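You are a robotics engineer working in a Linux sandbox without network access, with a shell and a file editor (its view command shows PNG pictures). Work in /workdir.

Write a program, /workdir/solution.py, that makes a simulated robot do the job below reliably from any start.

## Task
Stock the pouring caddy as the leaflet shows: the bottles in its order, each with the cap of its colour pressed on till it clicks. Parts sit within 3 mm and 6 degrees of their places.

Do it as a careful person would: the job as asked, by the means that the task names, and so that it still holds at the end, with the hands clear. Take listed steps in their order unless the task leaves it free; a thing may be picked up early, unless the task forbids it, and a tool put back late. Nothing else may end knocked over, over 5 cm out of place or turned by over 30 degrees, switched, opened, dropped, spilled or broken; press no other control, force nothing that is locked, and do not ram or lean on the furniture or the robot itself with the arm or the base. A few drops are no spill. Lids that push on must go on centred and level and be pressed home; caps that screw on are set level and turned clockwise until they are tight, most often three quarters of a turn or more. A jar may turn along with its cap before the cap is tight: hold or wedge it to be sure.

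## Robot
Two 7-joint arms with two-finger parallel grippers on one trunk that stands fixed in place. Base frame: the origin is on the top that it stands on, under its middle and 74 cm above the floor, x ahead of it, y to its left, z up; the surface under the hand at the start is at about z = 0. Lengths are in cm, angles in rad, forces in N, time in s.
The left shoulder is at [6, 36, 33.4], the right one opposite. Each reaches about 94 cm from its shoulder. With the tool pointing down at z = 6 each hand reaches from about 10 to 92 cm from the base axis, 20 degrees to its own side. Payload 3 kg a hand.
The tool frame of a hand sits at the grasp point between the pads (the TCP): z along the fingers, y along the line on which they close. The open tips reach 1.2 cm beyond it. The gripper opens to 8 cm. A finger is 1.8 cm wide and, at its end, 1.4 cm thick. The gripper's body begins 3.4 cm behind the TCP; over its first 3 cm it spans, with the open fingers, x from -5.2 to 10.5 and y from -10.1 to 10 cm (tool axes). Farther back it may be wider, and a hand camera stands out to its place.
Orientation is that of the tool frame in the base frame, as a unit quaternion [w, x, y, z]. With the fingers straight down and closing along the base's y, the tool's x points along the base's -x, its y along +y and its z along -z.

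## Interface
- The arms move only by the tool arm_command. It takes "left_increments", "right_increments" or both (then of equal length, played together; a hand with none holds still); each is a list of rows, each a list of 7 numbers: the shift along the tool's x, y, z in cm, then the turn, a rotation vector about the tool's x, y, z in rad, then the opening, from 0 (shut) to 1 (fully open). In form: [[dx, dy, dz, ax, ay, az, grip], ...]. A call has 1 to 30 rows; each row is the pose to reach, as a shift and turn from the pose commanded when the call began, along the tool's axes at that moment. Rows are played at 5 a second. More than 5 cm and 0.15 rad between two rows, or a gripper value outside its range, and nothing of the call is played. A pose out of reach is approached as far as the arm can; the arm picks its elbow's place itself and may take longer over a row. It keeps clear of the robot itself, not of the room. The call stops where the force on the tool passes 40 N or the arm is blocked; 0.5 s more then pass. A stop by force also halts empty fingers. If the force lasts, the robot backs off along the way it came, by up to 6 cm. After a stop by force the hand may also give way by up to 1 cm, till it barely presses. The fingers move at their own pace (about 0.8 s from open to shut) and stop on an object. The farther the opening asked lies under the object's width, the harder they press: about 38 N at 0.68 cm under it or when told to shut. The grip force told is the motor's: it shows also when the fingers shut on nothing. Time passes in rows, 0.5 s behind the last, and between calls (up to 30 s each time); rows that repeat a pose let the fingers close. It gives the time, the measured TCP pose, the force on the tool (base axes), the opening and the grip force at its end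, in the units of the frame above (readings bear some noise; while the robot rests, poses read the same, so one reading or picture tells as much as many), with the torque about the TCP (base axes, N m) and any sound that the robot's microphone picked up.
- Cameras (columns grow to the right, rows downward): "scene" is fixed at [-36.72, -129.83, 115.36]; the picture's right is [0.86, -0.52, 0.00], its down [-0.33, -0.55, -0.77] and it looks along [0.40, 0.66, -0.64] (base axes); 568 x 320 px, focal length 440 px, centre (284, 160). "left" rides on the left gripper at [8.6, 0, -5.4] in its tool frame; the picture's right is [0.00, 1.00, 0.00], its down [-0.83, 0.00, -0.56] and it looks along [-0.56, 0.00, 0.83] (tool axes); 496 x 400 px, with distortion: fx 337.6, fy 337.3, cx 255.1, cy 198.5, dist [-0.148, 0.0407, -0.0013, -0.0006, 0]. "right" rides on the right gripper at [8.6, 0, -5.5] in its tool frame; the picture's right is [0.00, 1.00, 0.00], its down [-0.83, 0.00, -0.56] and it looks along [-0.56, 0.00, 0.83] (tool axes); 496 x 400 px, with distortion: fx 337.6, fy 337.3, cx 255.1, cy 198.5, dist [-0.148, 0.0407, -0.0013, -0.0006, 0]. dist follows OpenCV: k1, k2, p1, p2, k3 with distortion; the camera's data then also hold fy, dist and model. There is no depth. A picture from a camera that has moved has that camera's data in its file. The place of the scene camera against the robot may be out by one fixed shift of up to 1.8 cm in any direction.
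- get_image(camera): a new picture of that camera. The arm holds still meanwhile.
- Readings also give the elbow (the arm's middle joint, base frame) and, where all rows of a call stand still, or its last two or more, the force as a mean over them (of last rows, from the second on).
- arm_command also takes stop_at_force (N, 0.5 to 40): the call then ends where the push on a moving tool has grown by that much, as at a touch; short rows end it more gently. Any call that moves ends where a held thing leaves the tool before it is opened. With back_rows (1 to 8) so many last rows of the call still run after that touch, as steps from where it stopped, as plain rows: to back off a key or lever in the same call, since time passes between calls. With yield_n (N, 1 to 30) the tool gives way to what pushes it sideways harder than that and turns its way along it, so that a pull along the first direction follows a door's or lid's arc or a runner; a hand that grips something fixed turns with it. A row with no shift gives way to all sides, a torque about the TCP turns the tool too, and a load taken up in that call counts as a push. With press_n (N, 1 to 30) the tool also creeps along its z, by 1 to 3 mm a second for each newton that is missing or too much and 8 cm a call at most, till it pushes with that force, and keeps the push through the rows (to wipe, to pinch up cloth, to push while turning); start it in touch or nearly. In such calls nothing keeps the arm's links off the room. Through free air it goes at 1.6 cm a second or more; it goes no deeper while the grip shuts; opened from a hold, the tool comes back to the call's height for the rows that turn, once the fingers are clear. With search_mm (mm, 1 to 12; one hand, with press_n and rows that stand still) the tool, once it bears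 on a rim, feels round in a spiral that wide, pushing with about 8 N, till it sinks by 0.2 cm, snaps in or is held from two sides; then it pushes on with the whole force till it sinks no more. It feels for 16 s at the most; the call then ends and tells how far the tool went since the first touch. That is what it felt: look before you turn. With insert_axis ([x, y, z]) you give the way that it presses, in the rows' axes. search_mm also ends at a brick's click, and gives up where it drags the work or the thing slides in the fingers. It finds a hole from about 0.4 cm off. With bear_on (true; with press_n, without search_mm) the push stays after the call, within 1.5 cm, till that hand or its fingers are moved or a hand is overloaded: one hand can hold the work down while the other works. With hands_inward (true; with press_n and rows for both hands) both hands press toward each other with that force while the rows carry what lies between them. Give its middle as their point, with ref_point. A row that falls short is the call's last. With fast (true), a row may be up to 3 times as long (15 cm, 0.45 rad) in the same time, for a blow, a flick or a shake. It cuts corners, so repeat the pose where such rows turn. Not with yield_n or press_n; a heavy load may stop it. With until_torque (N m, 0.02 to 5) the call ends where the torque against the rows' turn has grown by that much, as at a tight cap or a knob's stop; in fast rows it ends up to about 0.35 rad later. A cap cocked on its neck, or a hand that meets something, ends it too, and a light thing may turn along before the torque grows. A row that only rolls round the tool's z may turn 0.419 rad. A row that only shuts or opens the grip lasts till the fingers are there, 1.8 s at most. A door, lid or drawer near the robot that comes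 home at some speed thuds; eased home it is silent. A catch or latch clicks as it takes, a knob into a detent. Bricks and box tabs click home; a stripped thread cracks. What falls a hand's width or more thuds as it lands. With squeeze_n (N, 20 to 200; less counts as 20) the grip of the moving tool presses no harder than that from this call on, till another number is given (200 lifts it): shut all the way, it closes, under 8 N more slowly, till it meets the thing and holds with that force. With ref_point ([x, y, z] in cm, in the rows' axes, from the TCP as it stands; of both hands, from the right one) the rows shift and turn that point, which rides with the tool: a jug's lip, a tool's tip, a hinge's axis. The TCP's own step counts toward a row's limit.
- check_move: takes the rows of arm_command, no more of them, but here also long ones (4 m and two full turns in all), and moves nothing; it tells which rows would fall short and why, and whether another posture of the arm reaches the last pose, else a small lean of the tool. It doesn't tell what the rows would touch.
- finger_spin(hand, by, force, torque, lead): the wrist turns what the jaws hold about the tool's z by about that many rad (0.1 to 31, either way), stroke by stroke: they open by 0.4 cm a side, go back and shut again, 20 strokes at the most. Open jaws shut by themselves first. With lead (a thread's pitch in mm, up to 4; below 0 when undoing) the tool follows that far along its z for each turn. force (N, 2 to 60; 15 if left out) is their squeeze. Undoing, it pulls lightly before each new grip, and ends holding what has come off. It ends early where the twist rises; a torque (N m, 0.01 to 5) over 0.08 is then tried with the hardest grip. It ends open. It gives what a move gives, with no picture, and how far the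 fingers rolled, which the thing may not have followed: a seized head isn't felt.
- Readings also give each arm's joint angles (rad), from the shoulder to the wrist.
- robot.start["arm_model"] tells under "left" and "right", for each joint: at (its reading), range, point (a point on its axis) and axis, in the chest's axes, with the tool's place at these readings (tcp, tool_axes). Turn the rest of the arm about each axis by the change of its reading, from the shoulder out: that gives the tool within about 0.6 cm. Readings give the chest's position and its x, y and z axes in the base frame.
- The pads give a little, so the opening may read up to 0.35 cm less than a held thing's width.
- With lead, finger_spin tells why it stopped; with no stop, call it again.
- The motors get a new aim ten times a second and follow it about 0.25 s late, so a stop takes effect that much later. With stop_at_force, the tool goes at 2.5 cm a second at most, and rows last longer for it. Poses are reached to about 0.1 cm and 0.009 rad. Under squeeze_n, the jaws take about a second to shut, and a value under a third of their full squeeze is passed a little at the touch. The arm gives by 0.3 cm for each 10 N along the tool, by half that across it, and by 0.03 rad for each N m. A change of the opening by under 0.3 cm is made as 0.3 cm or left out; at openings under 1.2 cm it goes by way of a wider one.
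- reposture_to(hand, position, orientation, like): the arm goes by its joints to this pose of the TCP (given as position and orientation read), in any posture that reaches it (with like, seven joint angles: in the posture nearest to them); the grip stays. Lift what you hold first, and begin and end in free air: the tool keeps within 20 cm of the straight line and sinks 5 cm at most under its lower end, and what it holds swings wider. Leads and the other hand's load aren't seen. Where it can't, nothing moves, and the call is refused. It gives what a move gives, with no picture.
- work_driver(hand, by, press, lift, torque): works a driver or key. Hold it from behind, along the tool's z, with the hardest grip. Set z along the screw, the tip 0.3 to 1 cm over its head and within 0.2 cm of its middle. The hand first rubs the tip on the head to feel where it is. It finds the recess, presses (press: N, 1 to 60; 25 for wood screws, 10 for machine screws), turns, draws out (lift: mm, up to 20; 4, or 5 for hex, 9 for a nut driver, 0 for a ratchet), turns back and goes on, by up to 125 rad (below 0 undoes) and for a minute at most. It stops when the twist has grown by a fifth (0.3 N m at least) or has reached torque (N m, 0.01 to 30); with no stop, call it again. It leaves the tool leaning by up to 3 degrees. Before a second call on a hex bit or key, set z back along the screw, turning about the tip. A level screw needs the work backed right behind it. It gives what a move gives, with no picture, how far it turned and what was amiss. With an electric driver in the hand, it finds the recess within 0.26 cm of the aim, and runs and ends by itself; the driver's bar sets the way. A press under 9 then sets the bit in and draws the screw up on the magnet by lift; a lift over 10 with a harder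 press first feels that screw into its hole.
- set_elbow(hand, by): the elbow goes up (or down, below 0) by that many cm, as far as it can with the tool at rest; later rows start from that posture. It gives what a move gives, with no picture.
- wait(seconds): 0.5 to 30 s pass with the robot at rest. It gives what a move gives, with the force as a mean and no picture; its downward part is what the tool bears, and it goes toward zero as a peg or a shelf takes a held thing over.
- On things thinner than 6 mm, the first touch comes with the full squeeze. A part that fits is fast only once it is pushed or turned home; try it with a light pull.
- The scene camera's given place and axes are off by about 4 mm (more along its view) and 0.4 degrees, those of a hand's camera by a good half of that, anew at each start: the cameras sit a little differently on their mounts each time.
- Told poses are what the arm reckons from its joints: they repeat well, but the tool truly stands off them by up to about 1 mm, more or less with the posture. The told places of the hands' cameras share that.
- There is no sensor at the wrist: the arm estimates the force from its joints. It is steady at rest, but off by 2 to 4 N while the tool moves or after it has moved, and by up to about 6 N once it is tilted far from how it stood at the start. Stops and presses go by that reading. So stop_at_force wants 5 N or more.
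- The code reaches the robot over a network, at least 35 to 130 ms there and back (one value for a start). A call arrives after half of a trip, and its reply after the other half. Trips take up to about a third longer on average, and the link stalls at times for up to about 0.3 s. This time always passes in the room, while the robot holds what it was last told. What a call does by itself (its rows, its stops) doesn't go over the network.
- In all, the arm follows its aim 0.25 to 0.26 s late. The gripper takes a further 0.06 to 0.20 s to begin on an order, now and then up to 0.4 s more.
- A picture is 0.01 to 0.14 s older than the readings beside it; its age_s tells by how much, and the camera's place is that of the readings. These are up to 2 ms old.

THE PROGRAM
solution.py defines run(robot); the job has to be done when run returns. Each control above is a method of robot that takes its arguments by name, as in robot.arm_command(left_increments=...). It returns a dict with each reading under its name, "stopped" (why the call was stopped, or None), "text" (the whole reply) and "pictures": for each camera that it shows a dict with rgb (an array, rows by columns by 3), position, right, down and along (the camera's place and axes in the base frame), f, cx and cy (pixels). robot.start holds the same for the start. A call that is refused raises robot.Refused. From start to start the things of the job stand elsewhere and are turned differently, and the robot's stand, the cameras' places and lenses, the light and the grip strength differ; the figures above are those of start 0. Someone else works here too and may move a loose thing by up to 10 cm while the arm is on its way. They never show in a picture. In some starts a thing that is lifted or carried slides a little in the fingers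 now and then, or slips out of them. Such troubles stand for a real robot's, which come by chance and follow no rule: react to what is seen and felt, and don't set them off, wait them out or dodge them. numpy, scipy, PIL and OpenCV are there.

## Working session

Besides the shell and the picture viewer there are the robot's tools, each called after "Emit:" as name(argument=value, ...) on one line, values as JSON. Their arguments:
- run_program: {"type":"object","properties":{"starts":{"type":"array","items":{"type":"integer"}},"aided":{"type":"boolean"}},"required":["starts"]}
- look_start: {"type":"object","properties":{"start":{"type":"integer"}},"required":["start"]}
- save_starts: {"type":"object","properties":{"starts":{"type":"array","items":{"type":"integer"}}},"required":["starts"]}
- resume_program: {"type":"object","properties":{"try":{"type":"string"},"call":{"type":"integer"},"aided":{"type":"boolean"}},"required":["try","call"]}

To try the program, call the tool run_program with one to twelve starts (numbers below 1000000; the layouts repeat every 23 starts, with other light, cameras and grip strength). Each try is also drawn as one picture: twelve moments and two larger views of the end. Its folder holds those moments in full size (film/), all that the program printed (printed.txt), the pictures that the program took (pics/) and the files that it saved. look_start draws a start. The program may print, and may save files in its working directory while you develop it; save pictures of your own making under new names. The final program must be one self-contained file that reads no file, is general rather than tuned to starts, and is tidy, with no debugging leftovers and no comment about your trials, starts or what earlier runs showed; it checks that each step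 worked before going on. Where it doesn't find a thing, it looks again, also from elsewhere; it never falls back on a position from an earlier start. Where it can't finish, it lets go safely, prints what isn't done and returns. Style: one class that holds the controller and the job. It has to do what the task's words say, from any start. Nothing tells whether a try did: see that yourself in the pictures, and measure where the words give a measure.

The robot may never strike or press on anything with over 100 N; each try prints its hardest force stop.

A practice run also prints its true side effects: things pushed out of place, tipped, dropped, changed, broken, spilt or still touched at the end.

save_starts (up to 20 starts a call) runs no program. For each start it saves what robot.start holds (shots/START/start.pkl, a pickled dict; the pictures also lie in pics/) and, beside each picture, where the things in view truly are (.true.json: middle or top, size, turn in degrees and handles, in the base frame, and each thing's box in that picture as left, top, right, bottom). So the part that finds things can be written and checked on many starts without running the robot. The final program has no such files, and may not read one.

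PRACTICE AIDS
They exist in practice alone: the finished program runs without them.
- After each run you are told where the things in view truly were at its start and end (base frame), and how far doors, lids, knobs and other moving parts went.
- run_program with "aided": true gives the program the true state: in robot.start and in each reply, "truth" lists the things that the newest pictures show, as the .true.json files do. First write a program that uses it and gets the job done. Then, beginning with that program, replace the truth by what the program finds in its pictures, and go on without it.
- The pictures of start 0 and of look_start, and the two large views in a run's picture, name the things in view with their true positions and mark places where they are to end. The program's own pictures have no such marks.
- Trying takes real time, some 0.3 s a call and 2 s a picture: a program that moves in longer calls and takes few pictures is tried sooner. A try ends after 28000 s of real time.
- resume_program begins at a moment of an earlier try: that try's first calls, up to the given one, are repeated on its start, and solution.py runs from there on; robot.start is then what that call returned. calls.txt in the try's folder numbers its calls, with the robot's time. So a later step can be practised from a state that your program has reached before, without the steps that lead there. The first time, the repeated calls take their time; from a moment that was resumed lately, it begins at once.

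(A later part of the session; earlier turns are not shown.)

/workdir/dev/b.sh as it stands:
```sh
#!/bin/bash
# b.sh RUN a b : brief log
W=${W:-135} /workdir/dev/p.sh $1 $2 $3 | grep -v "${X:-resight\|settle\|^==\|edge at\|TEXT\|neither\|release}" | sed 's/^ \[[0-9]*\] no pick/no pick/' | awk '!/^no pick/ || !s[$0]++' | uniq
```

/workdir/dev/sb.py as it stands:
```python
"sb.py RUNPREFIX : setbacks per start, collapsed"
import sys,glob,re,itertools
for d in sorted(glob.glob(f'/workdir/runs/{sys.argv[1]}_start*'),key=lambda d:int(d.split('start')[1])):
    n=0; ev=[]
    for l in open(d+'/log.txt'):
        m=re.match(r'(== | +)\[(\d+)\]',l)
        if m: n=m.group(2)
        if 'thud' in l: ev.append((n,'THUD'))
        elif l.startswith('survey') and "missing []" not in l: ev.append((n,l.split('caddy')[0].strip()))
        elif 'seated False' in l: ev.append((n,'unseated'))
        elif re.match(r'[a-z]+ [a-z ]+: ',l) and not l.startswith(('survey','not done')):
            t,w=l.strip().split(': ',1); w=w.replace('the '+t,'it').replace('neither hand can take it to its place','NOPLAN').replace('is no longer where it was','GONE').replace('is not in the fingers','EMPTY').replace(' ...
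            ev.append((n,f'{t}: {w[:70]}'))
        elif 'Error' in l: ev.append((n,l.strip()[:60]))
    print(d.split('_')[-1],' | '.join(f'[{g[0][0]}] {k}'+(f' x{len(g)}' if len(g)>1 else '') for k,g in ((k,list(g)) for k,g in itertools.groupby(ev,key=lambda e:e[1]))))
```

Emit:
run_program(starts=[9,22,8,0,11,5,13,16,20,1], aided=true)

```text
start 9: the program ran to its end; ended at 962 s after 526 calls; force stops 0; side effects: none; picture: runs/021_start9/film.png
truly, at the start (base frame, cm): pouring caddy middle [25.9, 49.8, 2.1], turned -88.0 degrees; red paint bottle middle [8.9, 76.0, 4.9], turned 154.0 degrees; orange paint bottle middle [7.2, 47.6, 4.9], turned -158.0 degrees; yellow paint bottle middle [27.5, 92.7, 4.9], turned 137.0 degrees; green paint bottle middle [29.8, 85.0, 4.9], turned -99.0 degrees; blue paint bottle middle [41.2, 78.5, 4.9], turned 81.0 degrees; purple paint bottle middle [16.6, 73.2, 4.9], turned 76.0 degrees; cup divider middle [40.4, 55.5, 3.8], turned -93.0 degrees; paint stirrer middle [39.9, 45.7, 6.3], turned -3.0 degrees; cup divider middle [40.2, 50.5, 3.8], turned -93.0 degrees; paint stirrer middle [39.7, 40.7, 6.3], turned -3.0 degrees; flower strainer middle [37.5, 8.8, 2.7], turned 120.0 degrees; small black canvas middle [34.8, 17.2, 0.9], turned 7.0 degrees; green spout cap middle [40.0, 34.3, 0.9], turned 60.0 degrees
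truly, at the end (base frame, cm): pouring caddy middle [25.9, 49.8, 2.1], turned -87.0 degrees; red paint bottle middle [8.9, 76.0, 4.9], turned 154.0 degrees; orange paint bottle middle [7.2, 47.6, 4.9], turned -158.0 degrees; yellow paint bottle middle [27.5, 92.7, 4.9], turned 137.0 degrees; green paint bottle middle [29.8, 85.0, 4.9], turned -99.0 degrees; blue paint bottle middle [41.2, 78.5, 4.9], turned 81.0 degrees; purple paint bottle middle [16.6, 73.2, 4.9], turned 76.0 degrees; split cup middle [21.8, 61.4, 3.6], turned 93.0 degrees; cup divider middle [21.9, 60.1, 4.8], turned -87.0 degrees; paint stirrer middle [40.0, -5.0, 0.2], turned 93.0 degrees; cup divider middle [45.3, 50.3, 0.8], turned 177.0 degrees; paint stirrer middle [21.6, 34.1, 6.9], turned 93.0 degrees; flower strainer middle [37.5, 8.8, 2.7], turned 120.0 degrees; small black canvas middle [34.8, 17.2, 0.9], turned 7.0 degrees; red spout cap middle [16.7, 18.2, 0.9], turned 66.0 degrees; orange spout cap middle [19.8, 28.1, 0.9], turned 107.0 degrees
not done: ['green bottle', 'red bottle', 'yellow bottle', 'purple bottle', 'orange bottle', 'blue bottle', 'green cap', 'red cap', 'yellow cap', 'purple cap', 'orange cap', 'blue cap', 'teal divider', 'black canvas', 'pink strainer', 'sky measuring cup', 'birch stirrer']
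END calls 526 t=962 real=1254 cpu=150

start 22: the program ran to its end; ended at 532 s after 328 calls; force stops 0; side effects: none; picture: runs/021_start22/film.png
truly, at the start (base frame, cm): pouring caddy middle [31.0, 47.0, 2.1], turned -90.0 degrees; red paint bottle middle [20.4, 48.0, 4.9], turned 0.0 degrees; orange paint bottle middle [41.5, 70.9, 4.9], turned 34.0 degrees; yellow paint bottle middle [10.0, 81.4, 4.9], turned 109.0 degrees; green paint bottle middle [27.5, 76.6, 4.9], turned -146.0 degrees; blue paint bottle middle [11.1, 68.8, 4.9], turned -119.0 degrees; purple paint bottle middle [40.6, 81.1, 4.9], turned 49.0 degrees; split cup middle [30.9, 13.2, 2.5], turned 29.0 degrees; cup divider middle [44.6, 55.7, 3.8], turned -77.0 degrees; paint stirrer middle [46.9, 46.1, 6.3], turned 13.0 degrees; cup divider middle [45.8, 50.8, 3.8], turned -77.0 degrees; paint stirrer middle [48.1, 41.3, 6.3], turned 13.0 degrees; measuring cup middle [18.2, 26.1, 2.4], turned -141.0 degrees; flower strainer middle [44.3, 7.4, 2.7], turned -12.0 degrees; small black canvas middle [47.1, 30.4, 0.9], turned 33.0 degrees; orange spout cap middle [38.2, 19.8, 0.9], turned -179.0 degrees
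truly, at the end (base frame, cm): pouring caddy middle [31.0, 47.0, 2.1], turned -90.0 degrees; red paint bottle middle [20.4, 48.0, 4.9], turned 0.0 degrees; orange paint bottle middle [29.9, 92.9, 4.9], turned 79.0 degrees; yellow paint bottle middle [10.0, 81.4, 4.9], turned 109.0 degrees; green paint bottle middle [27.5, 76.6, 4.9], turned -146.0 degrees; blue paint bottle middle [11.1, 68.8, 4.9], turned -119.0 degrees; purple paint bottle middle [40.6, 81.1, 4.9], turned 49.0 degrees; split cup middle [27.5, 58.8, 3.6], turned 90.0 degrees; cup divider middle [27.5, 57.5, 4.8], turned -90.0 degrees; paint stirrer middle [29.7, 31.5, 6.9], turned -90.0 degrees; cup divider middle [51.6, 53.3, 1.4], turned 40.0 degrees; paint stirrer middle [25.8, 31.5, 6.9], turned 90.0 degrees; measuring cup middle [18.2, 26.1, 2.4], turned -141.0 degrees; flower strainer middle [44.3, 7.4, 2.7], turned -12.0 degrees; small black canvas middle [47.1, 30.4, 0.9], turned 33.0 degrees; orange spout cap middle [38.2, 19.8, 0.9], turned -179.0 degrees
not done: ['green bottle', 'red bottle', 'yellow bottle', 'purple bottle', 'orange bottle', 'blue bottle', 'green cap', 'red cap', 'yellow cap', 'purple cap', 'orange cap', 'blue cap', 'teal divider', 'black canvas', 'pink strainer', 'sky measuring cup']
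END calls 328 t=532 real=697 cpu=66

start 8: the program ran to its end; ended at 704 s after 388 calls; force stops 0; side effects: none; picture: runs/021_start8/film.png
truly, at the start (base frame, cm): pouring caddy middle [22.1, 8.5, 2.1], turned -113.0 degrees; red paint bottle middle [29.6, 46.3, 4.9], turned -75.0 degrees; orange paint bottle middle [49.0, 40.9, 4.9], turned -29.0 degrees; yellow paint bottle middle [41.9, 30.1, 4.9], turned -47.0 degrees; green paint bottle middle [41.9, 37.4, 4.9], turned 70.0 degrees; blue paint bottle middle [18.9, 34.7, 4.9], turned -102.0 degrees; purple paint bottle middle [40.7, 21.1, 4.9], turned -119.0 degrees; cup divider middle [47.6, 13.5, 3.8], turned -86.0 degrees; paint stirrer middle [48.4, 3.7, 6.3], turned 4.0 degrees; cup divider middle [48.0, 8.5, 3.8], turned -86.0 degrees; paint stirrer middle [48.8, -1.3, 6.3], turned 4.0 degrees; measuring cup middle [40.0, -0.3, 2.4], turned -174.0 degrees; flower strainer middle [28.5, -24.4, 2.7], turned -130.0 degrees; red spout cap middle [44.0, -9.9, 0.9], turned -143.0 degrees; orange spout cap middle [39.9, -16.5, 0.9], turned 53.0 degrees; yellow spout cap middle [40.4, -28.4, 0.9], turned 120.0 degrees
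truly, at the end (base frame, cm): pouring caddy middle [22.1, 8.5, 2.1], turned -113.0 degrees; red paint bottle middle [29.6, 46.3, 4.9], turned -75.0 degrees; orange paint bottle middle [49.0, 40.9, 4.9], turned -29.0 degrees; yellow paint bottle middle [42.0, 54.8, 4.9], turned -33.0 degrees; green paint bottle middle [30.1, 58.7, 4.9], turned 10.0 degrees; blue paint bottle middle [18.9, 34.7, 4.9], turned -102.0 degrees; purple paint bottle middle [34.2, -9.4, 4.9], turned -120.0 degrees; split cup middle [23.5, 20.7, 3.6], turned -113.0 degrees; cup divider middle [50.9, 19.3, 0.2], turned 34.0 degrees; paint stirrer middle [14.6, -5.2, 6.9], turned -113.0 degrees; cup divider middle [24.0, 21.9, 4.8], turned 67.0 degrees; measuring cup middle [40.0, -0.3, 2.4], turned -174.0 degrees; red spout cap middle [44.0, -9.9, 0.9], turned -143.0 degrees; orange spout cap middle [39.9, -16.5, 0.9], turned 53.0 degrees; green spout cap middle [26.1, -14.7, 0.9], turned -124.0 degrees; purple spout cap middle [48.3, -25.7, 0.9], turned -97.0 degrees
not done: ['green bottle', 'red bottle', 'yellow bottle', 'purple bottle', 'orange bottle', 'blue bottle', 'green cap', 'red cap', 'yellow cap', 'purple cap', 'orange cap', 'blue cap', 'teal divider', 'black canvas', 'pink strainer', 'sky measuring cup', 'birch stirrer']
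END calls 388 t=704 real=945 cpu=92

start 0: the program ran to its end; ended at 532 s after 322 calls; force stops 0; side effects: none; picture: runs/021_start0/film.png
truly, at the start (base frame, cm): pouring caddy middle [30.7, -13.7, 2.1], turned -90.0 degrees; red paint bottle middle [39.9, 11.0, 4.9], turned 43.0 degrees; orange paint bottle middle [15.9, 25.6, 4.9], turned 33.0 degrees; yellow paint bottle middle [11.2, -7.7, 4.9], turned 166.0 degrees; blue paint bottle middle [50.0, 13.9, 4.9], turned -147.0 degrees; purple paint bottle middle [46.5, 5.3, 4.9], turned -58.0 degrees; split cup middle [36.5, -40.5, 2.5], turned -97.0 degrees; cup divider middle [46.3, -6.3, 3.8], turned -92.0 degrees; paint stirrer middle [46.0, -16.1, 6.3], turned -2.0 degrees; cup divider middle [46.2, -11.3, 3.8], turned -92.0 degrees; paint stirrer middle [45.9, -21.1, 6.3], turned -2.0 degrees; measuring cup middle [22.9, -36.1, 2.4], turned 179.0 degrees; flower strainer middle [36.5, -51.3, 2.7], turned 116.0 degrees; small black canvas middle [49.7, -40.7, 0.9], turned 44.0 degrees; red spout cap middle [17.6, -36.5, 0.9], turned -107.0 degrees; orange spout cap middle [45.7, -26.6, 0.9], turned -130.0 degrees
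truly, at the end (base frame, cm): pouring caddy middle [30.8, -13.6, 2.1], turned -91.0 degrees; orange paint bottle middle [15.9, 25.6, 4.9], turned 33.0 degrees; yellow paint bottle middle [11.2, -7.7, 4.9], turned 166.0 degrees; purple paint bottle middle [29.9, 12.4, 4.9], turned -133.0 degrees; split cup middle [27.4, -1.7, 3.6], turned -91.0 degrees; cup divider middle [27.4, -3.0, 4.8], turned -91.0 degrees; paint stirrer middle [46.2, -8.5, 2.8], turned -1.0 degrees; cup divider middle [27.4, -0.5, 4.8], turned -91.0 degrees; paint stirrer middle [25.5, -29.1, 6.9], turned -90.0 degrees; measuring cup middle [22.9, -36.1, 2.4], turned 179.0 degrees; flower strainer middle [36.5, -51.3, 2.7], turned 116.0 degrees; small black canvas middle [49.7, -40.7, 0.9], turned 44.0 degrees; red spout cap middle [17.6, -36.5, 0.9], turned -107.0 degrees; yellow spout cap middle [15.4, -46.0, 0.9], turned 176.0 degrees; green spout cap middle [19.0, -21.5, 0.9], turned 78.0 degrees; blue spout cap middle [48.0, -58.3, 0.9], turned -120.0 degrees
not done: ['green bottle', 'red bottle', 'yellow bottle', 'purple bottle', 'orange bottle', 'blue bottle', 'green cap', 'red cap', 'yellow cap', 'purple cap', 'orange cap', 'blue cap', 'black canvas', 'pink strainer', 'sky measuring cup', 'birch stirrer']
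END calls 322 t=532 real=674 cpu=82

start 11: the program ran to its end; ended at 454 s after 305 calls; force stops 0; side effects: none; picture: runs/021_start11/film.png
truly, at the start (base frame, cm): pouring caddy middle [30.8, -6.4, 2.1], turned -94.0 degrees; red paint bottle middle [35.7, 32.4, 4.9], turned 73.0 degrees; orange paint bottle middle [20.3, 25.8, 4.9], turned 125.0 degrees; yellow paint bottle middle [42.4, 33.4, 4.9], turned -8.0 degrees; green paint bottle middle [32.0, 41.1, 4.9], turned 155.0 degrees; blue paint bottle middle [16.6, 12.1, 4.9], turned 180.0 degrees; purple paint bottle middle [31.3, 25.8, 4.9], turned 51.0 degrees; split cup middle [53.5, -32.5, 2.5], turned 103.0 degrees; cup divider middle [48.9, 6.5, 3.8], turned -100.0 degrees; paint stirrer middle [47.2, -3.1, 6.3], turned -10.0 degrees; cup divider middle [48.1, 1.6, 3.8], turned -100.0 degrees; paint stirrer middle [46.3, -8.0, 6.3], turned -10.0 degrees; measuring cup middle [23.5, -35.9, 2.4], turned -24.0 degrees; flower strainer middle [35.2, -30.8, 2.7], turned 120.0 degrees; small black canvas middle [46.0, -22.1, 0.9], turned -124.0 degrees; red spout cap middle [15.0, -3.8, 0.9], turned 60.0 degrees
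truly, at the end (base frame, cm): pouring caddy middle [30.9, -6.4, 2.1], turned -94.0 degrees; red paint bottle middle [35.7, 32.4, 4.9], turned 73.0 degrees; orange paint bottle middle [20.3, 25.8, 4.9], turned 125.0 degrees; yellow paint bottle middle [42.4, 33.4, 4.9], turned -8.0 degrees; green paint bottle middle [32.0, 41.1, 4.9], turned 155.0 degrees; blue paint bottle middle [16.6, 12.1, 4.9], turned 180.0 degrees; purple paint bottle middle [31.3, 25.8, 4.9], turned 51.0 degrees; split cup middle [28.3, 5.5, 3.6], turned 86.0 degrees; cup divider middle [28.2, 4.2, 4.8], turned -94.0 degrees; paint stirrer middle [28.2, -21.8, 6.9], turned -94.0 degrees; cup divider middle [28.3, 6.8, 4.8], turned -94.0 degrees; paint stirrer middle [24.6, -21.6, 6.9], turned -94.0 degrees; measuring cup middle [23.5, -35.9, 2.4], turned -24.0 degrees; flower strainer middle [35.2, -30.8, 2.7], turned 120.0 degrees; small black canvas middle [46.0, -22.1, 0.9], turned -124.0 degrees; red spout cap middle [15.0, -3.8, 0.9], turned 60.0 degrees
not done: ['green bottle', 'red bottle', 'yellow bottle', 'purple bottle', 'orange bottle', 'blue bottle', 'green cap', 'red cap', 'yellow cap', 'purple cap', 'orange cap', 'blue cap', 'black canvas', 'pink strainer', 'sky measuring cup']
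END calls 305 t=454 real=610 cpu=37

start 5: the program ran to its end; ended at 716 s after 403 calls; force stops 0; side effects: none; picture: runs/021_start5/film.png
truly, at the start (base frame, cm): pouring caddy middle [19.4, 9.5, 2.1], turned 71.0 degrees; red paint bottle middle [40.0, 22.5, 4.9], turned 41.0 degrees; orange paint bottle middle [39.9, 49.4, 4.9], turned 165.0 degrees; yellow paint bottle middle [24.1, 47.2, 4.9], turned 29.0 degrees; green paint bottle middle [44.0, 32.8, 4.9], turned 95.0 degrees; blue paint bottle middle [35.4, 43.1, 4.9], turned 148.0 degrees; purple paint bottle middle [47.2, 20.3, 4.9], turned -59.0 degrees; split cup middle [49.4, -28.1, 2.5], turned -167.0 degrees; cup divider middle [47.6, 12.1, 3.8], turned -90.0 degrees; paint stirrer middle [47.6, 2.3, 6.3], turned 0.0 degrees; cup divider middle [47.6, 7.1, 3.8], turned -90.0 degrees; paint stirrer middle [47.5, -2.7, 6.3], turned 0.0 degrees; measuring cup middle [49.5, -17.9, 2.4], turned 30.0 degrees; flower strainer middle [37.6, -7.9, 2.7], turned 175.0 degrees; small black canvas middle [32.0, -20.5, 0.9], turned 64.0 degrees; red spout cap middle [38.2, 1.8, 0.9], turned -100.0 degrees
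truly, at the end (base frame, cm): pouring caddy middle [19.4, 9.5, 2.1], turned 71.0 degrees; red paint bottle middle [26.1, 35.6, 4.9], turned 86.0 degrees; orange paint bottle middle [39.9, 49.4, 4.9], turned 165.0 degrees; yellow paint bottle middle [24.1, 47.2, 4.9], turned 29.0 degrees; blue paint bottle middle [35.4, 43.1, 4.9], turned 148.0 degrees; split cup middle [18.7, -2.8, 3.6], turned 71.0 degrees; cup divider middle [58.0, -48.4, 0.2], turned 24.0 degrees; paint stirrer middle [26.0, 23.6, 6.9], turned 70.0 degrees; paint stirrer middle [29.4, 22.4, 6.9], turned 70.0 degrees; measuring cup middle [49.5, -17.9, 2.4], turned 30.0 degrees; flower strainer middle [37.6, -7.9, 2.7], turned 175.0 degrees; small black canvas middle [32.0, -20.5, 0.9], turned 64.0 degrees; red spout cap middle [30.1, -36.7, 0.8], turned -35.0 degrees; orange spout cap middle [21.0, -30.6, 0.9], turned -105.0 degrees; blue spout cap middle [21.7, -21.1, 0.9], turned -138.0 degrees
not done: ['green bottle', 'red bottle', 'yellow bottle', 'purple bottle', 'orange bottle', 'blue bottle', 'green cap', 'red cap', 'yellow cap', 'purple cap', 'orange cap', 'blue cap', 'teal divider', 'teal divider', 'black canvas', 'pink strainer', 'sky measuring cup']
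END calls 403 t=716 real=890 cpu=140

start 13: the program ran to its end; ended at 502 s after 328 calls; force stops 0; side effects: none; picture: runs/021_start13/film.png
truly, at the start (base frame, cm): pouring caddy middle [30.4, 17.9, 2.1], turned -87.0 degrees; red paint bottle middle [42.7, 52.1, 4.9], turned 8.0 degrees; orange paint bottle middle [47.4, 40.5, 4.9], turned -174.0 degrees; green paint bottle middle [16.1, 4.6, 4.9], turned 123.0 degrees; blue paint bottle middle [38.8, 40.2, 4.9], turned -102.0 degrees; purple paint bottle middle [25.5, 41.8, 4.9], turned -177.0 degrees; split cup middle [47.0, 1.5, 2.5], turned 172.0 degrees; cup divider middle [45.6, 25.6, 3.8], turned -88.0 degrees; paint stirrer middle [46.0, 15.8, 6.3], turned 2.0 degrees; cup divider middle [45.8, 20.6, 3.8], turned -88.0 degrees; paint stirrer middle [46.2, 10.8, 6.3], turned 2.0 degrees; measuring cup middle [49.1, -5.7, 2.4], turned -28.0 degrees; flower strainer middle [33.0, -9.6, 2.7], turned -156.0 degrees; small black canvas middle [46.1, -18.3, 0.9], turned -167.0 degrees; red spout cap middle [3.8, -8.7, 0.9], turned -66.0 degrees; orange spout cap middle [37.9, -16.1, 0.9], turned 47.0 degrees
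truly, at the end (base frame, cm): pouring caddy middle [30.4, 17.9, 2.1], turned -87.0 degrees; red paint bottle middle [42.7, 52.1, 4.9], turned 8.0 degrees; orange paint bottle middle [34.0, 64.0, 4.9], turned -113.0 degrees; yellow paint bottle middle [17.2, 45.6, 4.9], turned 93.0 degrees; green paint bottle middle [16.1, 4.6, 4.9], turned 123.0 degrees; blue paint bottle middle [38.8, 40.2, 4.9], turned -102.0 degrees; purple paint bottle middle [25.5, 41.8, 4.9], turned -177.0 degrees; split cup middle [26.4, 29.6, 3.6], turned -87.0 degrees; cup divider middle [26.5, 28.3, 4.8], turned 93.0 degrees; paint stirrer middle [29.7, 2.4, 6.9], turned 93.0 degrees; cup divider middle [26.3, 30.9, 4.8], turned -87.0 degrees; paint stirrer middle [26.1, 2.1, 6.9], turned -86.0 degrees; measuring cup middle [49.1, -5.7, 2.4], turned -28.0 degrees; flower strainer middle [33.0, -9.6, 2.7], turned -156.0 degrees; small black canvas middle [46.1, -18.3, 0.9], turned -167.0 degrees; red spout cap middle [3.8, -8.7, 0.9], turned -66.0 degrees
not done: ['green bottle', 'red bottle', 'yellow bottle', 'purple bottle', 'orange bottle', 'blue bottle', 'green cap', 'red cap', 'yellow cap', 'purple cap', 'orange cap', 'blue cap', 'black canvas', 'pink strainer', 'sky measuring cup']
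END calls 328 t=502 real=682 cpu=59

start 16: the program ran to its end; ended at 369 s after 249 calls; force stops 0; side effects: none; picture: runs/021_start16/film.png
truly, at the start (base frame, cm): pouring caddy middle [31.6, -2.2, 2.1], turned -89.0 degrees; red paint bottle middle [18.5, 14.3, 4.9], turned -104.0 degrees; orange paint bottle middle [44.0, 16.2, 4.9], turned -33.0 degrees; yellow paint bottle middle [22.0, 34.3, 4.9], turned -106.0 degrees; green paint bottle middle [11.3, 1.0, 4.9], turned -139.0 degrees; purple paint bottle middle [36.9, 33.5, 4.9], turned -49.0 degrees; split cup middle [41.2, -31.4, 2.5], turned 148.0 degrees; cup divider middle [44.7, 5.6, 3.8], turned -92.0 degrees; paint stirrer middle [44.3, -4.2, 6.3], turned -2.0 degrees; cup divider middle [44.5, 0.6, 3.8], turned -92.0 degrees; paint stirrer middle [44.1, -9.2, 6.3], turned -2.0 degrees; measuring cup middle [17.0, -24.8, 2.4], turned -146.0 degrees; small black canvas middle [43.2, -44.9, 0.9], turned 164.0 degrees; red spout cap middle [24.8, -33.2, 0.9], turned -2.0 degrees; orange spout cap middle [33.1, -32.6, 0.9], turned -159.0 degrees; yellow spout cap middle [25.0, -26.2, 0.9], turned -160.0 degrees
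truly, at the end (base frame, cm): pouring caddy middle [31.6, -2.2, 2.1], turned -89.0 degrees; red paint bottle middle [18.5, 14.3, 4.9], turned -104.0 degrees; orange paint bottle middle [44.0, 16.2, 4.9], turned -33.0 degrees; green paint bottle middle [11.3, 1.0, 4.9], turned -139.0 degrees; split cup middle [27.9, 9.5, 3.6], turned -89.0 degrees; cup divider middle [28.0, 8.2, 4.8], turned -89.0 degrees; paint stirrer middle [30.3, -17.7, 6.9], turned -89.0 degrees; cup divider middle [27.9, 10.8, 4.8], turned -89.0 degrees; paint stirrer middle [26.7, -17.7, 6.9], turned -89.0 degrees; measuring cup middle [17.0, -24.8, 2.4], turned -146.0 degrees; flower strainer middle [8.1, -21.1, 2.7], turned 103.0 degrees; red spout cap middle [24.8, -33.2, 0.9], turned -2.0 degrees; orange spout cap middle [33.1, -32.6, 0.9], turned -159.0 degrees; yellow spout cap middle [25.0, -26.2, 0.9], turned -160.0 degrees; green spout cap middle [29.1, -38.8, 0.9], turned -153.0 degrees; blue spout cap middle [16.9, -40.6, 0.9], turned 176.0 degrees
not done: ['green bottle', 'red bottle', 'yellow bottle', 'purple bottle', 'orange bottle', 'blue bottle', 'green cap', 'red cap', 'yellow cap', 'purple cap', 'orange cap', 'blue cap', 'black canvas', 'pink strainer', 'sky measuring cup']
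END calls 249 t=368 real=475 cpu=40

start 20: the program ran to its end; ended at 536 s after 318 calls; force stops 0; side effects: none; picture: runs/021_start20/film.png
truly, at the start (base frame, cm): pouring caddy middle [31.0, 7.0, 2.1], turned -90.0 degrees; red paint bottle middle [27.1, 33.3, 4.9], turned -56.0 degrees; orange paint bottle middle [52.1, 40.9, 4.9], turned -131.0 degrees; yellow paint bottle middle [43.8, 47.6, 4.9], turned -106.0 degrees; green paint bottle middle [35.3, 32.9, 4.9], turned -104.0 degrees; blue paint bottle middle [29.5, 40.1, 4.9], turned -178.0 degrees; split cup middle [35.2, -24.2, 2.5], turned -117.0 degrees; cup divider middle [44.0, 14.5, 3.8], turned -90.0 degrees; paint stirrer middle [44.0, 4.7, 6.3], turned 0.0 degrees; cup divider middle [44.0, 9.5, 3.8], turned -90.0 degrees; paint stirrer middle [44.0, -0.3, 6.3], turned 0.0 degrees; measuring cup middle [56.4, -21.6, 2.4], turned -110.0 degrees; flower strainer middle [45.8, -24.0, 2.7], turned -37.0 degrees; small black canvas middle [57.9, -30.5, 0.9], turned -2.0 degrees; red spout cap middle [30.6, -16.0, 0.9], turned -148.0 degrees; yellow spout cap middle [45.6, -6.7, 0.9], turned 101.0 degrees
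truly, at the end (base frame, cm): pouring caddy middle [31.0, 7.0, 2.1], turned -90.0 degrees; red paint bottle middle [27.1, 33.3, 4.9], turned -56.0 degrees; orange paint bottle middle [52.1, 40.9, 4.9], turned -131.0 degrees; yellow paint bottle middle [43.8, 47.6, 4.9], turned -106.0 degrees; green paint bottle middle [35.3, 32.9, 4.9], turned -104.0 degrees; blue paint bottle middle [29.5, 40.1, 4.9], turned -178.0 degrees; purple paint bottle middle [9.9, 7.2, 4.9], turned -112.0 degrees; split cup middle [27.6, 18.8, 3.6], turned 90.0 degrees; cup divider middle [48.7, 13.1, 1.5], turned -178.0 degrees; paint stirrer middle [29.5, -8.5, 6.9], turned 90.0 degrees; cup divider middle [27.6, 20.2, 4.8], turned 90.0 degrees; paint stirrer middle [25.8, -8.5, 6.9], turned -90.0 degrees; measuring cup middle [56.4, -21.6, 2.4], turned -110.0 degrees; flower strainer middle [45.8, -24.0, 2.7], turned -37.0 degrees; small black canvas middle [57.9, -30.5, 0.9], turned -2.0 degrees; red spout cap middle [30.6, -16.0, 0.9], turned -148.0 degrees
not done: ['green bottle', 'red bottle', 'yellow bottle', 'purple bottle', 'orange bottle', 'blue bottle', 'green cap', 'red cap', 'yellow cap', 'purple cap', 'orange cap', 'blue cap', 'teal divider', 'black canvas', 'pink strainer', 'sky measuring cup']
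END calls 318 t=536 real=709 cpu=65

start 1: the program ran to its end; ended at 533 s after 323 calls; force stops 0; side effects: none; picture: runs/021_start1/film.png
truly, at the start (base frame, cm): pouring caddy middle [30.9, -0.4, 2.1], turned -91.0 degrees; red paint bottle middle [47.4, 25.4, 4.9], turned 62.0 degrees; orange paint bottle middle [44.5, 37.0, 4.9], turned -86.0 degrees; green paint bottle middle [30.8, 23.0, 4.9], turned 165.0 degrees; purple paint bottle middle [48.1, 14.4, 4.9], turned 165.0 degrees; split cup middle [32.3, -25.5, 2.5], turned -130.0 degrees; cup divider middle [45.0, 7.4, 3.8], turned -76.0 degrees; paint stirrer middle [47.4, -2.1, 6.3], turned 14.0 degrees; cup divider middle [46.3, 2.5, 3.8], turned -76.0 degrees; paint stirrer middle [48.7, -7.0, 6.3], turned 14.0 degrees; measuring cup middle [31.5, -34.3, 2.4], turned 84.0 degrees; flower strainer middle [19.8, -43.1, 2.7], turned -74.0 degrees; small black canvas middle [41.7, -24.7, 0.9], turned -90.0 degrees; red spout cap middle [37.6, -49.0, 0.9], turned -101.0 degrees; orange spout cap middle [47.9, -14.5, 0.9], turned -1.0 degrees; yellow spout cap middle [19.1, -19.8, 0.9], turned 24.0 degrees
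truly, at the end (base frame, cm): pouring caddy middle [31.0, -0.4, 2.1], turned -91.0 degrees; red paint bottle middle [37.9, 49.6, 4.9], turned 77.0 degrees; orange paint bottle middle [44.5, 37.0, 4.9], turned -86.0 degrees; yellow paint bottle middle [11.4, 12.5, 4.9], turned 120.0 degrees; green paint bottle middle [30.8, 23.0, 4.9], turned 165.0 degrees; blue paint bottle middle [11.7, -0.3, 4.9], turned 122.0 degrees; purple paint bottle middle [62.0, 33.5, 4.9], turned 180.0 degrees; split cup middle [27.9, 11.4, 3.6], turned 89.0 degrees; cup divider middle [38.2, 29.6, 0.2], turned 120.0 degrees; paint stirrer middle [29.1, -15.9, 6.9], turned -91.0 degrees; cup divider middle [27.9, 12.7, 4.8], turned -91.0 degrees; paint stirrer middle [25.5, -15.8, 6.9], turned -91.0 degrees; measuring cup middle [31.5, -34.3, 2.4], turned 84.0 degrees; flower strainer middle [19.8, -43.1, 2.7], turned -74.0 degrees; small black canvas middle [41.7, -24.7, 0.9], turned -90.0 degrees; red spout cap middle [37.6, -49.0, 0.9], turned -101.0 degrees
not done: ['green bottle', 'red bottle', 'yellow bottle', 'purple bottle', 'orange bottle', 'blue bottle', 'green cap', 'red cap', 'yellow cap', 'purple cap', 'orange cap', 'blue cap', 'teal divider', 'black canvas', 'pink strainer', 'sky measuring cup']
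END calls 323 t=533 real=695 cpu=97
```

```bash
cd /workdir; python3 dev/sb.py 021 | cut -c1-700; for r in runs/021*; do echo $r; grep -h "FAKE\|check_grip\|SLIP" $r/log.txt | cut -c1-150; done
```

```text
start0 [138] birch stirrer: it EMPTY x2 | [255] birch stirrer: NOPLAN x7 | [285] birch stirrer: it does not go in
start1 [90] teal divider: it EMPTY | [149] teal divider: there is no place for it x9 | [220] birch stirrer: it EMPTY x2
start5 [47] white split cup: it GONE | [119] teal divider: it EMPTY | [165] teal divider: there is no place for it x10 | [199] teal divider: it EMPTY | [308] teal divider: NOPLAN x8 | [334] birch stirrer: it does not go in
start8 [49] white split cup: row 3 (right hand): the force on the tool changed by as much as was as | [62] white split cup: row 4 (right hand): the force on the tool changed by as much as was as | [114] THUD | [115] teal divider: it EMPTY | [188] teal divider: NOPLAN x8 | [220] teal divider: it does not go in | [292] birch stirrer: the arm strays from its way | [311] birch stirrer: it does not go in x4 | [362] birch stirrer: there is no place for it x7
start9 [101] teal divider: it does not go in | [144] THUD | [145] teal divider: it EMPTY | [169] teal divider: there is no place for the green cap x11 | [202] birch stirrer: it EMPTY | [240] birch stirrer: the right arm falls short x2 | [266] birch stirrer: it does not go in | [275] birch stirrer: the right arm falls short | [294] birch stirrer: it does not go in x2 | [307] birch stirrer: no free way for the right arm x3 | [315] birch stirrer: the right arm falls short x2 | [402] birch stirrer: it GONE | [433] birch stirrer: it EMPTY
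start11 [93] teal divider: it does not go in x2 | [200] birch stirrer: it does not go in | [240] birch stirrer: it EMPTY
start13 [36] white split cup: no free way for the right arm | [83] teal divider: it EMPTY | [132] teal divider: the arm strays from its way | [231] birch stirrer: it does not go in | [268] birch stirrer: it EMPTY
start16 [79] teal divider: it EMPTY | [196] birch stirrer: it EMPTY
start20 [83] teal divider: it EMPTY | [152] teal divider: the blue cap EMPTY | [168] teal divider: NOPLAN x9 | [226] birch stirrer: it does not go in | [266] birch stirrer: it EMPTY
start22 [102] teal divider: it does not go in | [147] THUD | [148] teal divider: it EMPTY | [180] teal divider: NOPLAN x10 | [191] birch stirrer: it EMPTY | [227] birch stirrer: it does not go in | [260] THUD | [261] birch stirrer: it EMPTY
runs/021_start0
  [88] FAKE ASIDE 0.22
  [117] FAKE ASIDE 0.21
  [138] SLIP at [ 46.2  -16.37  18.22]
  [270] FAKE SWING 5.0
  [290] check_grip dgrip [-0.18 -0.   -0.14] [ 0.    4.05 -0.  ] birch stirrer err [ 0.03 -0.03  0.02] tilt 4
runs/021_start1
  [90] SLIP at [45.06  7.33 15.04]
  [193] FAKE ASIDE -0.20
  [220] SLIP at [47.57 -2.24 17.54]
  [270] SLIP at [48.74 -7.31 15.81]
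runs/021_start11
  [85] FAKE ASIDE -0.23
  [99] check_grip dgrip [ 0.03  0.   -0.  ] [0.   7.69 0.  ] teal divider err [-0.04  0.    0.06] tilt 7
  [139] FAKE ASIDE 0.24
  [150] check_grip dgrip [-0.06  0.   -0.04] [0.   6.91 0.  ] teal divider err [-0.06 -0.01  0.07] tilt 7
  [192] FAKE ASIDE 0.25
  [206] check_grip dgrip [-0.09  0.   -0.01] [ 0.   -8.99  0.  ] birch stirrer err [0.03 0.05 0.02] tilt 18
  [240] SLIP at [46.12 -8.22 15.53]
runs/021_start13
  [83] SLIP at [45.46 25.62 15.71]
  [192] FAKE ASIDE 0.15
  [215] FAKE SWING -5.6
  [237] check_grip dgrip [-0.06  0.   -0.01] [-0.    4.34 -0.  ] birch stirrer err [-0.05 -0.01 -0.15] tilt 11
  [268] SLIP at [46.2  10.71 16.08]
runs/021_start16
  [79] SLIP at [44.64  5.64 14.54]
  [136] FAKE ASIDE 0.23
  [170] FAKE ASIDE -0.19
  [196] SLIP at [44.23 -9.32 15.16]
runs/021_start20
  [83] SLIP at [44.   14.58 15.14]
  [184] FAKE SWING -6.8
  [218] FAKE ASIDE -0.22
  [233] check_grip dgrip [-0.17  0.   -0.06] [-0.    8.64 -0.  ] birch stirrer err [0.01 0.07 0.04] tilt 18
  [266] SLIP at [44.17 -0.46 17.53]
runs/021_start22
  [93] FAKE ASIDE -0.20
  [109] check_grip dgrip [-0.09  0.    0.67] [ 0.   12.87 -0.  ] teal divider err [ 0.09  0.02 -0.06] tilt 15
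  [148] SLIP at [45.75 50.72 16.59]
  [191] SLIP at [46.8  45.93 17.07]
  [261] SLIP at [48.15 41.1  17.73]
runs/021_start5
  [119] SLIP at [47.42 12.1  16.43]
  [199] SLIP at [47.52  7.12 14.35]
  [326] FAKE ASIDE -0.18
  [339] check_grip dgrip [-0.17  0.    0.12] [-0.    4.64 -0.  ] birch stirrer err [ 0.   -0.03 -0.21] tilt 3
  [372] FAKE SWING -6.7
runs/021_start8
  [115] SLIP at [47.42 13.59 16.37]
  [212] FAKE ASIDE 0.25
  [225] check_grip dgrip [ 0.05 -0.    0.2 ] [-0.    8.03 -0.  ] teal divider err [0.07 0.06 0.11] tilt 7
  [261] FAKE SWING 4.7
  [304] FAKE ASIDE 0.21
runs/021_start9
  [86] FAKE SWING 5.4
  [108] check_grip dgrip [-0.14  0.    0.06] [ 0.   21.83 -0.  ] teal divider err [ 0.07  0.02 -0.1 ] tilt 22
  [145] SLIP at [40.16 50.58 15.67]
  [202] SLIP at [40.02 45.51 17.89]
  [433] SLIP at [39.77 40.56 17.39]
```

```bash
cd /workdir; for s in 0 11 1 16 22 13; do echo "--- $s"; grep -h -A7 "FAKE ASIDE" runs/021_start$s/log.txt | grep -v "resight\|settle\|^--\|^==\|seated" | cut -c1-175 | head -14; done
```

```text
--- 0
  [88] FAKE ASIDE 0.22
  [93] edge at [-0.27 -0.04 -0.09] [-0.1  9.4 -0. ] lag [ 0.01 -0.01 -0.01] F [-0.2 -1.1  2.1]
  [94] edge at [ 0.17  0.   -0.12] [-0.1  9.4 -0. ] lag [-0.05  0.03 -0.04] F [-0.59 -1.3   1.4 ]
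  [95] edge at [ 0.01 -0.06 -0.86] [ 0.1  0.  -0.2] lag [ 0.03 -0.03  0.02] F [ 2.11 -3.19  1.7 ]
  [96] release at [0.02 0.18 1.45] F [ 3.1 -3.7  3.2]
  [117] FAKE ASIDE 0.21
  [119] edge at [-0.26 -0.04 -0.05] [-0.   8.9  0.1] lag [ 0.01 -0.01  0.06] F [-0.09 -1.6   0.5 ]
  [120] edge at [ 0.2  -0.08 -0.11] [0.1 9.4 0.1] lag [-0.03 -0.05 -0.01] F [-0.58 -3.2   0.9 ]
  [121] edge at [ 0.05 -0.07 -0.91] [-0.1 -0.3  0.2] lag [ 0.05 -0.03 -0.01] F [ 1.72 -2.59  2.1 ]
  [122] release at [0.05 0.11 0.97] F [ 2.6 -3.2  3.1]
--- 11
  [85] FAKE ASIDE -0.23
  [91] edge at [-0.37 -0.01 -0.15] [-0.   9.2  0.2] lag [-0.07 -0.03 -0.  ] F [ 0.86  0.66 -0.5 ]
  [92] edge at [ 0.1   0.01 -0.1 ] [-0.   9.7  0.2] lag [-0.1  -0.02  0.05] F [-2.85  0.6   0.9 ]
  [93] SHORT [-0.14  0.08 -0.46  0.    0.01 -0.  ] [ 1.    0.23 -0.02  2.41  0.35  0.65  0.75]
  [93] edge at [ 0.18  0.1  -0.52] [-0.   0.2  0.2] lag [0.2  0.08 0.44] F [3.18 0.42 8.7 ]
teal divider: the teal divider does not go in
  [94] SHORT [ 0.1  -0.13  0.45  0.   -0.01  0.  ] [ 1.    0.04 -0.02  2.41  0.27  0.82  0.84]
  [139] FAKE ASIDE 0.24
  [142] edge at [-0.26  0.01 -0.12] [-0.5  9.3  0.1] lag [-0.01  0.02  0.  ] F [1.03 2.38 0.9 ]
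  [143] edge at [-0.07  0.04 -0.03] [-0.5  9.9  0.3] lag [-0.33  0.05  0.09] F [-5.51  2.82  2.5 ]
  [144] SHORT [-0.03  0.04 -0.46 -0.    0.01  0.  ] [0.81 0.31 0.17 2.28 0.35 0.76 0.76]
  [144] edge at [ 0.14  0.04 -0.46] [-0.5  0.5 -0.1] lag [0.11 0.05 0.45] F [2.96 0.61 9.1 ]
teal divider: the teal divider does not go in
  [145] SHORT [ 0.1  -0.04  0.47  0.   -0.01  0.  ] [0.8  0.13 0.17 2.29 0.33 0.93 0.82]
--- 1
  [193] FAKE ASIDE -0.20
  [196] edge at [-0.24 -0.03 -0.07] [0.2 9.7 0.3] lag [ 0.02 -0.04  0.05] F [-2.22  1.06 -0.4 ]
  [197] edge at [ 0.18 -0.03 -0.17] [0.3 9.9 0.4] lag [-0.06 -0.04 -0.05] F [-3.91  0.64  0.5 ]
  [198] edge at [ 0.07 -0.   -0.92] [-0.1  0.4  0.3] lag [ 0.05 -0.01 -0.  ] F [-0.85  2.79 -0.8 ]
  [199] release at [ 0.   -0.21  1.34] F [-0.7 -0.3 -0.9]
--- 16
  [136] FAKE ASIDE 0.23
  [139] edge at [-0.23 -0.02 -0.1 ] [-0.2  9.4  0. ] lag [ 0.03 -0.01  0.02] F [-0.65 -1.98  0.3 ]
  [140] edge at [ 0.22 -0.03 -0.09] [-0.2  9.4  0. ] lag [-0.02 -0.02  0.03] F [-1.21 -0.47 -1.1 ]
  [141] edge at [ 0.05  0.   -0.92] [-0.4  0.1  0.1] lag [0.04 0.01 0.  ] F [ 1.94 -2.25  0.4 ]
  [142] release at [ 0.04 -0.18  0.89] F [-3.2  1.5 -0.4]
  [170] FAKE ASIDE -0.19
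  [175] STOP arm_command: stopped in row 4 (left hand): touch
  [175] edge at [ 0.3  -0.04  0.17] [  0.1 -18.9  -0. ] lag [ 0.02 -0.01  0.25] F [1.05 2.18 1.4 ]
  [176] TEXT the left tool went since the first touch: [-0.32, 0.74, -0.28]
  [177] SHORT [-0.23 -0.03  0.46 -0.   -0.02 -0.  ] [ 0.65  0.78  0.68  1.61 -0.57  1.3  -3.16]
  [177] edge at [ 0.38  0.25 -0.37] [  0.1 -20.3   0.2] lag [ 0.61 -0.01 -0.28] F [2.64 1.94 4.4 ]
  [178] edge at [ 0.18  0.29 -1.2 ] [-0.   0.1 -0.1] lag [ 0.16  0.04 -0.37] F [-6.1  -0.06  2.1 ]
--- 22
  [93] FAKE ASIDE -0.20
  [99] STOP arm_command: stopped in row 4 (left hand): touch
  [99] edge at [-0.22  0.04  0.25] [0.3 9.7 0.4] lag [-0.01  0.02  0.45] F [ 1.4 -1.3 -1.1]
  [100] STOP arm_command: stopped in row 2 (left hand): it sank and bears again, or is held from two sides
  [100] TEXT the left tool went since the first touch: [0.48, 0.04, -0.77]
  [101] edge at [ 0.27  0.08 -0.29] [0.3 9.2 0.7] lag [-0.03 -0.01 -0.09] F [ 0.5 -3.3  1.2]
  [102] STOP arm_command: stopped in row 6 (left hand): touch
--- 13
  [192] FAKE ASIDE 0.15
  [198] edge at [-0.29  0.03 -0.15] [0.1 9.7 0.3] lag [ 0.05  0.02 -0.08] F [-1.64  1.09  0.7 ]
  [199] edge at [ 0.2  -0.02 -0.04] [0.1 9.7 0.3] lag [ 0.04 -0.04  0.02] F [-1.99  0.21  1.2 ]
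  [200] edge at [-0.05 -0.04 -0.84] [-0.2  0.   0.5] lag [ 0.02 -0.06  0.03] F [ 0.04 -1.2   1.1 ]
  [201] release at [-0.08  0.07  0.95] F [-1.2 -0.2  0.7]
```

```bash
cd /workdir; cat dev/p.sh; echo ---1; W=170 dev/b.sh 021_start1 88 175 | head -24; echo ---5; W=170 dev/b.sh 021_start5 117 325 | head -50
```

```text
#!/bin/bash
# p.sh RUN [from [to]] : compact printed.txt
grep -v "stops so far" /workdir/runs/$1/log.txt | sed -e 's/; the commanded.*//' -e 's/the force on the tool changed by as much as was asked/touch/' -e 's/ q\[.*//' -e 's/  */ /g' -e 's/stopped in //' -e 's/arm_command: //' -e 's/\[ /[/g' | awk -v a=${2:-0} -v b=${3:-99999} '{ if (match($0,/^(== | )\[[0-9]+\]/)) { s=$0; sub(/^[^[]*\[/,"",s); n=s+0 } if (n>=a && n<=b) print }' | grep -v "^Not done" | cut -c1-${W:-170}
---1
 [90] SLIP at [45.06 7.33 15.04]
teal divider: the teal divider is not in the fingers
 [102] locate teal divider [0.03 0.67] [43.79 12.23 1.43] lean 111 level False base None teal divider err [-0.11 -0.07 -0.07] tilt 113 cpu 7
no pick for teal divider [43.79 12.23 1.43]
 [102] pick purple bottle [48.12 14.39 4.9 ] left lean 0 w2.26 cost 0.9
 [111] put stopover [62. 33.52 0. ] cost 1.7
 [114] aim [0.32 0.33 0.33] gap 2.21 dgrip [-0. -0. -0.01] [-0.03 -0.02 0. ] dhost None purple bottle err [0.07 -0.04 -0.03] tilt 0 
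 [117] aim [0.33 0.33 0.33] gap 2.21 dgrip [0. -0. -0.] [-0.07 -0.03 -0. ] dhost None purple bottle err [0.08 0.02 -0.01] tilt 1 
no pick for teal divider [43.87 12.21 1.43]
 [122] pick red bottle [47.33 25.41 4.9 ] left lean 0 w2.26 cost 0.7
 [131] put stopover [38. 49.52 0. ] cost 3.4
 [134] aim [0.42 0.43 0.43] gap 2.21 dgrip [-0.02 0. -0.03] [-0.08 -0.27 0. ] dhost None red bottle err [0.04 -0.01 -0.02] tilt 0 
 [137] aim [0.43 0.44 0.43] gap 2.21 dgrip [-0. 0. -0.01] [0.03 0.1 0. ] dhost None red bottle err [0.06 -0.02 0.05] tilt 1 
 [139] STOP row 4 (left hand): touch
 [142] pick teal divider [43.85 12.08 1.46] left lean 10 w4.3 cost 8.4
teal divider: there is no place for the teal divider
---5
 [119] SLIP at [47.42 12.1 16.43]
teal divider: the teal divider is not in the fingers
 [136] locate teal divider [0.01 0.69] [38.42 17.55 0.15] lean 90 level True base None teal divider err [-0.08 0.15 -0.05] tilt 90 cpu 7
no pick for teal divider [38.42 17.55 0.15]
 [136] pick red bottle [39.89 22.57 4.9 ] right lean 0 w2.26 cost 1.1
 [145] put stopover [26. 35.58 0. ] cost 7.3
 [149] aim [0.34 0.34 0.34] gap 2.21 dgrip [-0.01 -0. -0.02] [-0.29 -0.28 -0. ] dhost None red bottle err [-0.13 0.04 0.02] tilt 1 
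 [152] aim [0.33 0.34 0.33] gap 2.21 dgrip [-0. -0.01 -0.01] [-0.13 0.04 -0. ] dhost None red bottle err [-0.05 0.08 0.02] tilt 0 
 [157] pick teal divider [38.45 17.41 0.15] right lean 0 w4.3 cost 7.3
teal divider: there is no place for the teal divider
 [182] locate teal divider [0.02 0.71] [38.4 17.25 0.15] lean 90 level True base None teal divider err [0. -0.05 -0.05] tilt 90 cpu 7
 [182] pick teal divider [47.61 7.07 3.8 ] left lean 18 w0.3 cost 4.7
 [199] SLIP at [47.52 7.12 14.35]
teal divider: the teal divider is not in the fingers
 [214] locate teal divider [0.04 0.66] [52.14 8.88 1.53] lean 91 level False base None teal divider err [-0.06 -0.02 0.03] tilt 90 cpu 6
no pick for teal divider [52.14 8.88 1.53]
 [214] pick purple bottle [47.17 20.33 4.9 ] left lean 0 w2.26 cost 1.4
 [225] put stopover [54. 43.58 0. ] cost 1.5
 [228] aim [0.39 0.39 0.39] gap 2.21 dgrip [-0.01 0. -0.02] [0.19 -0.39 -0. ] dhost None purple bottle err [-0.07 -0.02 -0.02] tilt 0 
 [231] aim [0.42 0.42 0.42] gap 2.21 dgrip [-0. 0. -0.01] [-0.06 0.07 -0. ] dhost None purple bottle err [-0.11 -0.03 0.02] tilt 0 
 [236] pick red cap [38.18 1.65 0.85] right lean 37 w2.8 cost 9.5
 [252] put stopover [30.85 -35.57 0.85] cost 37.2
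 [256] aim [0.18 0.43 0.38] gap 1.62 dgrip [0. 0. -0.] [-0. 0. 0.] dhost None red cap err [0.03 0.06 -0.03] tilt 90 
 [259] aim [0.16 0.42 0.37] gap 1.62 dgrip [0. 0. -0.] [-0. 0. 0.] dhost None red cap err [0.07 0.14 0.04] tilt 90 
 [261] STOP row 4 (right hand): touch
 [278] locate red cap [0. 0.63] [30.06 -36.58 0.85] lean 90 level True base None red cap err [-0.04 0.12 0.05] tilt 88 cpu 8
 [278] pick teal divider [38.44 17.26 0.15] right lean 0 w4.3 cost 7.5
 [294] STOP row 9 (right hand): touch
 [296] put stopover [58. -51.72 0.15] cost 36.3
 [300] aim [0.57 0.62 0.62] gap 4.16 dgrip [-0.03 -0. -0.06] [-0.02 -0.13 0.02] dhost None teal divider err [0.02 -0.08 0.02] tilt 90 
 [303] aim [0.7 0.7 0.71] gap 4.16 dgrip [-0.01 -0. -0.01] [0.01 0.18 -0.02] dhost None teal divider err [0.04 -0.09 0.09] tilt 90 
 [308] pick birch stirrer [47.58 2.07 6.25] right lean 0 w0.3 cost 0.6
 [318] put seat [26.05 23.53 1.1 ] cost 2.4
 [322] aim [0.8 0.84 0.84] gap 0.30 dgrip [-0. -0.01 -0. ] [-0.14 -0.93 -0.12] dhost [-0.15 0.01 0. ] birch stirrer err [-0.06 -0. -0.08] tilt 1 brown caddy err [-0.06 -0
 [325] aim [0.75 0.76 0.76] gap 0.30 dgrip [-0. -0. -0.] [0.02 -0.43 -0.02] dhost [-0.02 0.03 0. ] birch stirrer err [0. -0.01 -0.04] tilt 2 brown caddy err [-0.09 -0.07 
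```

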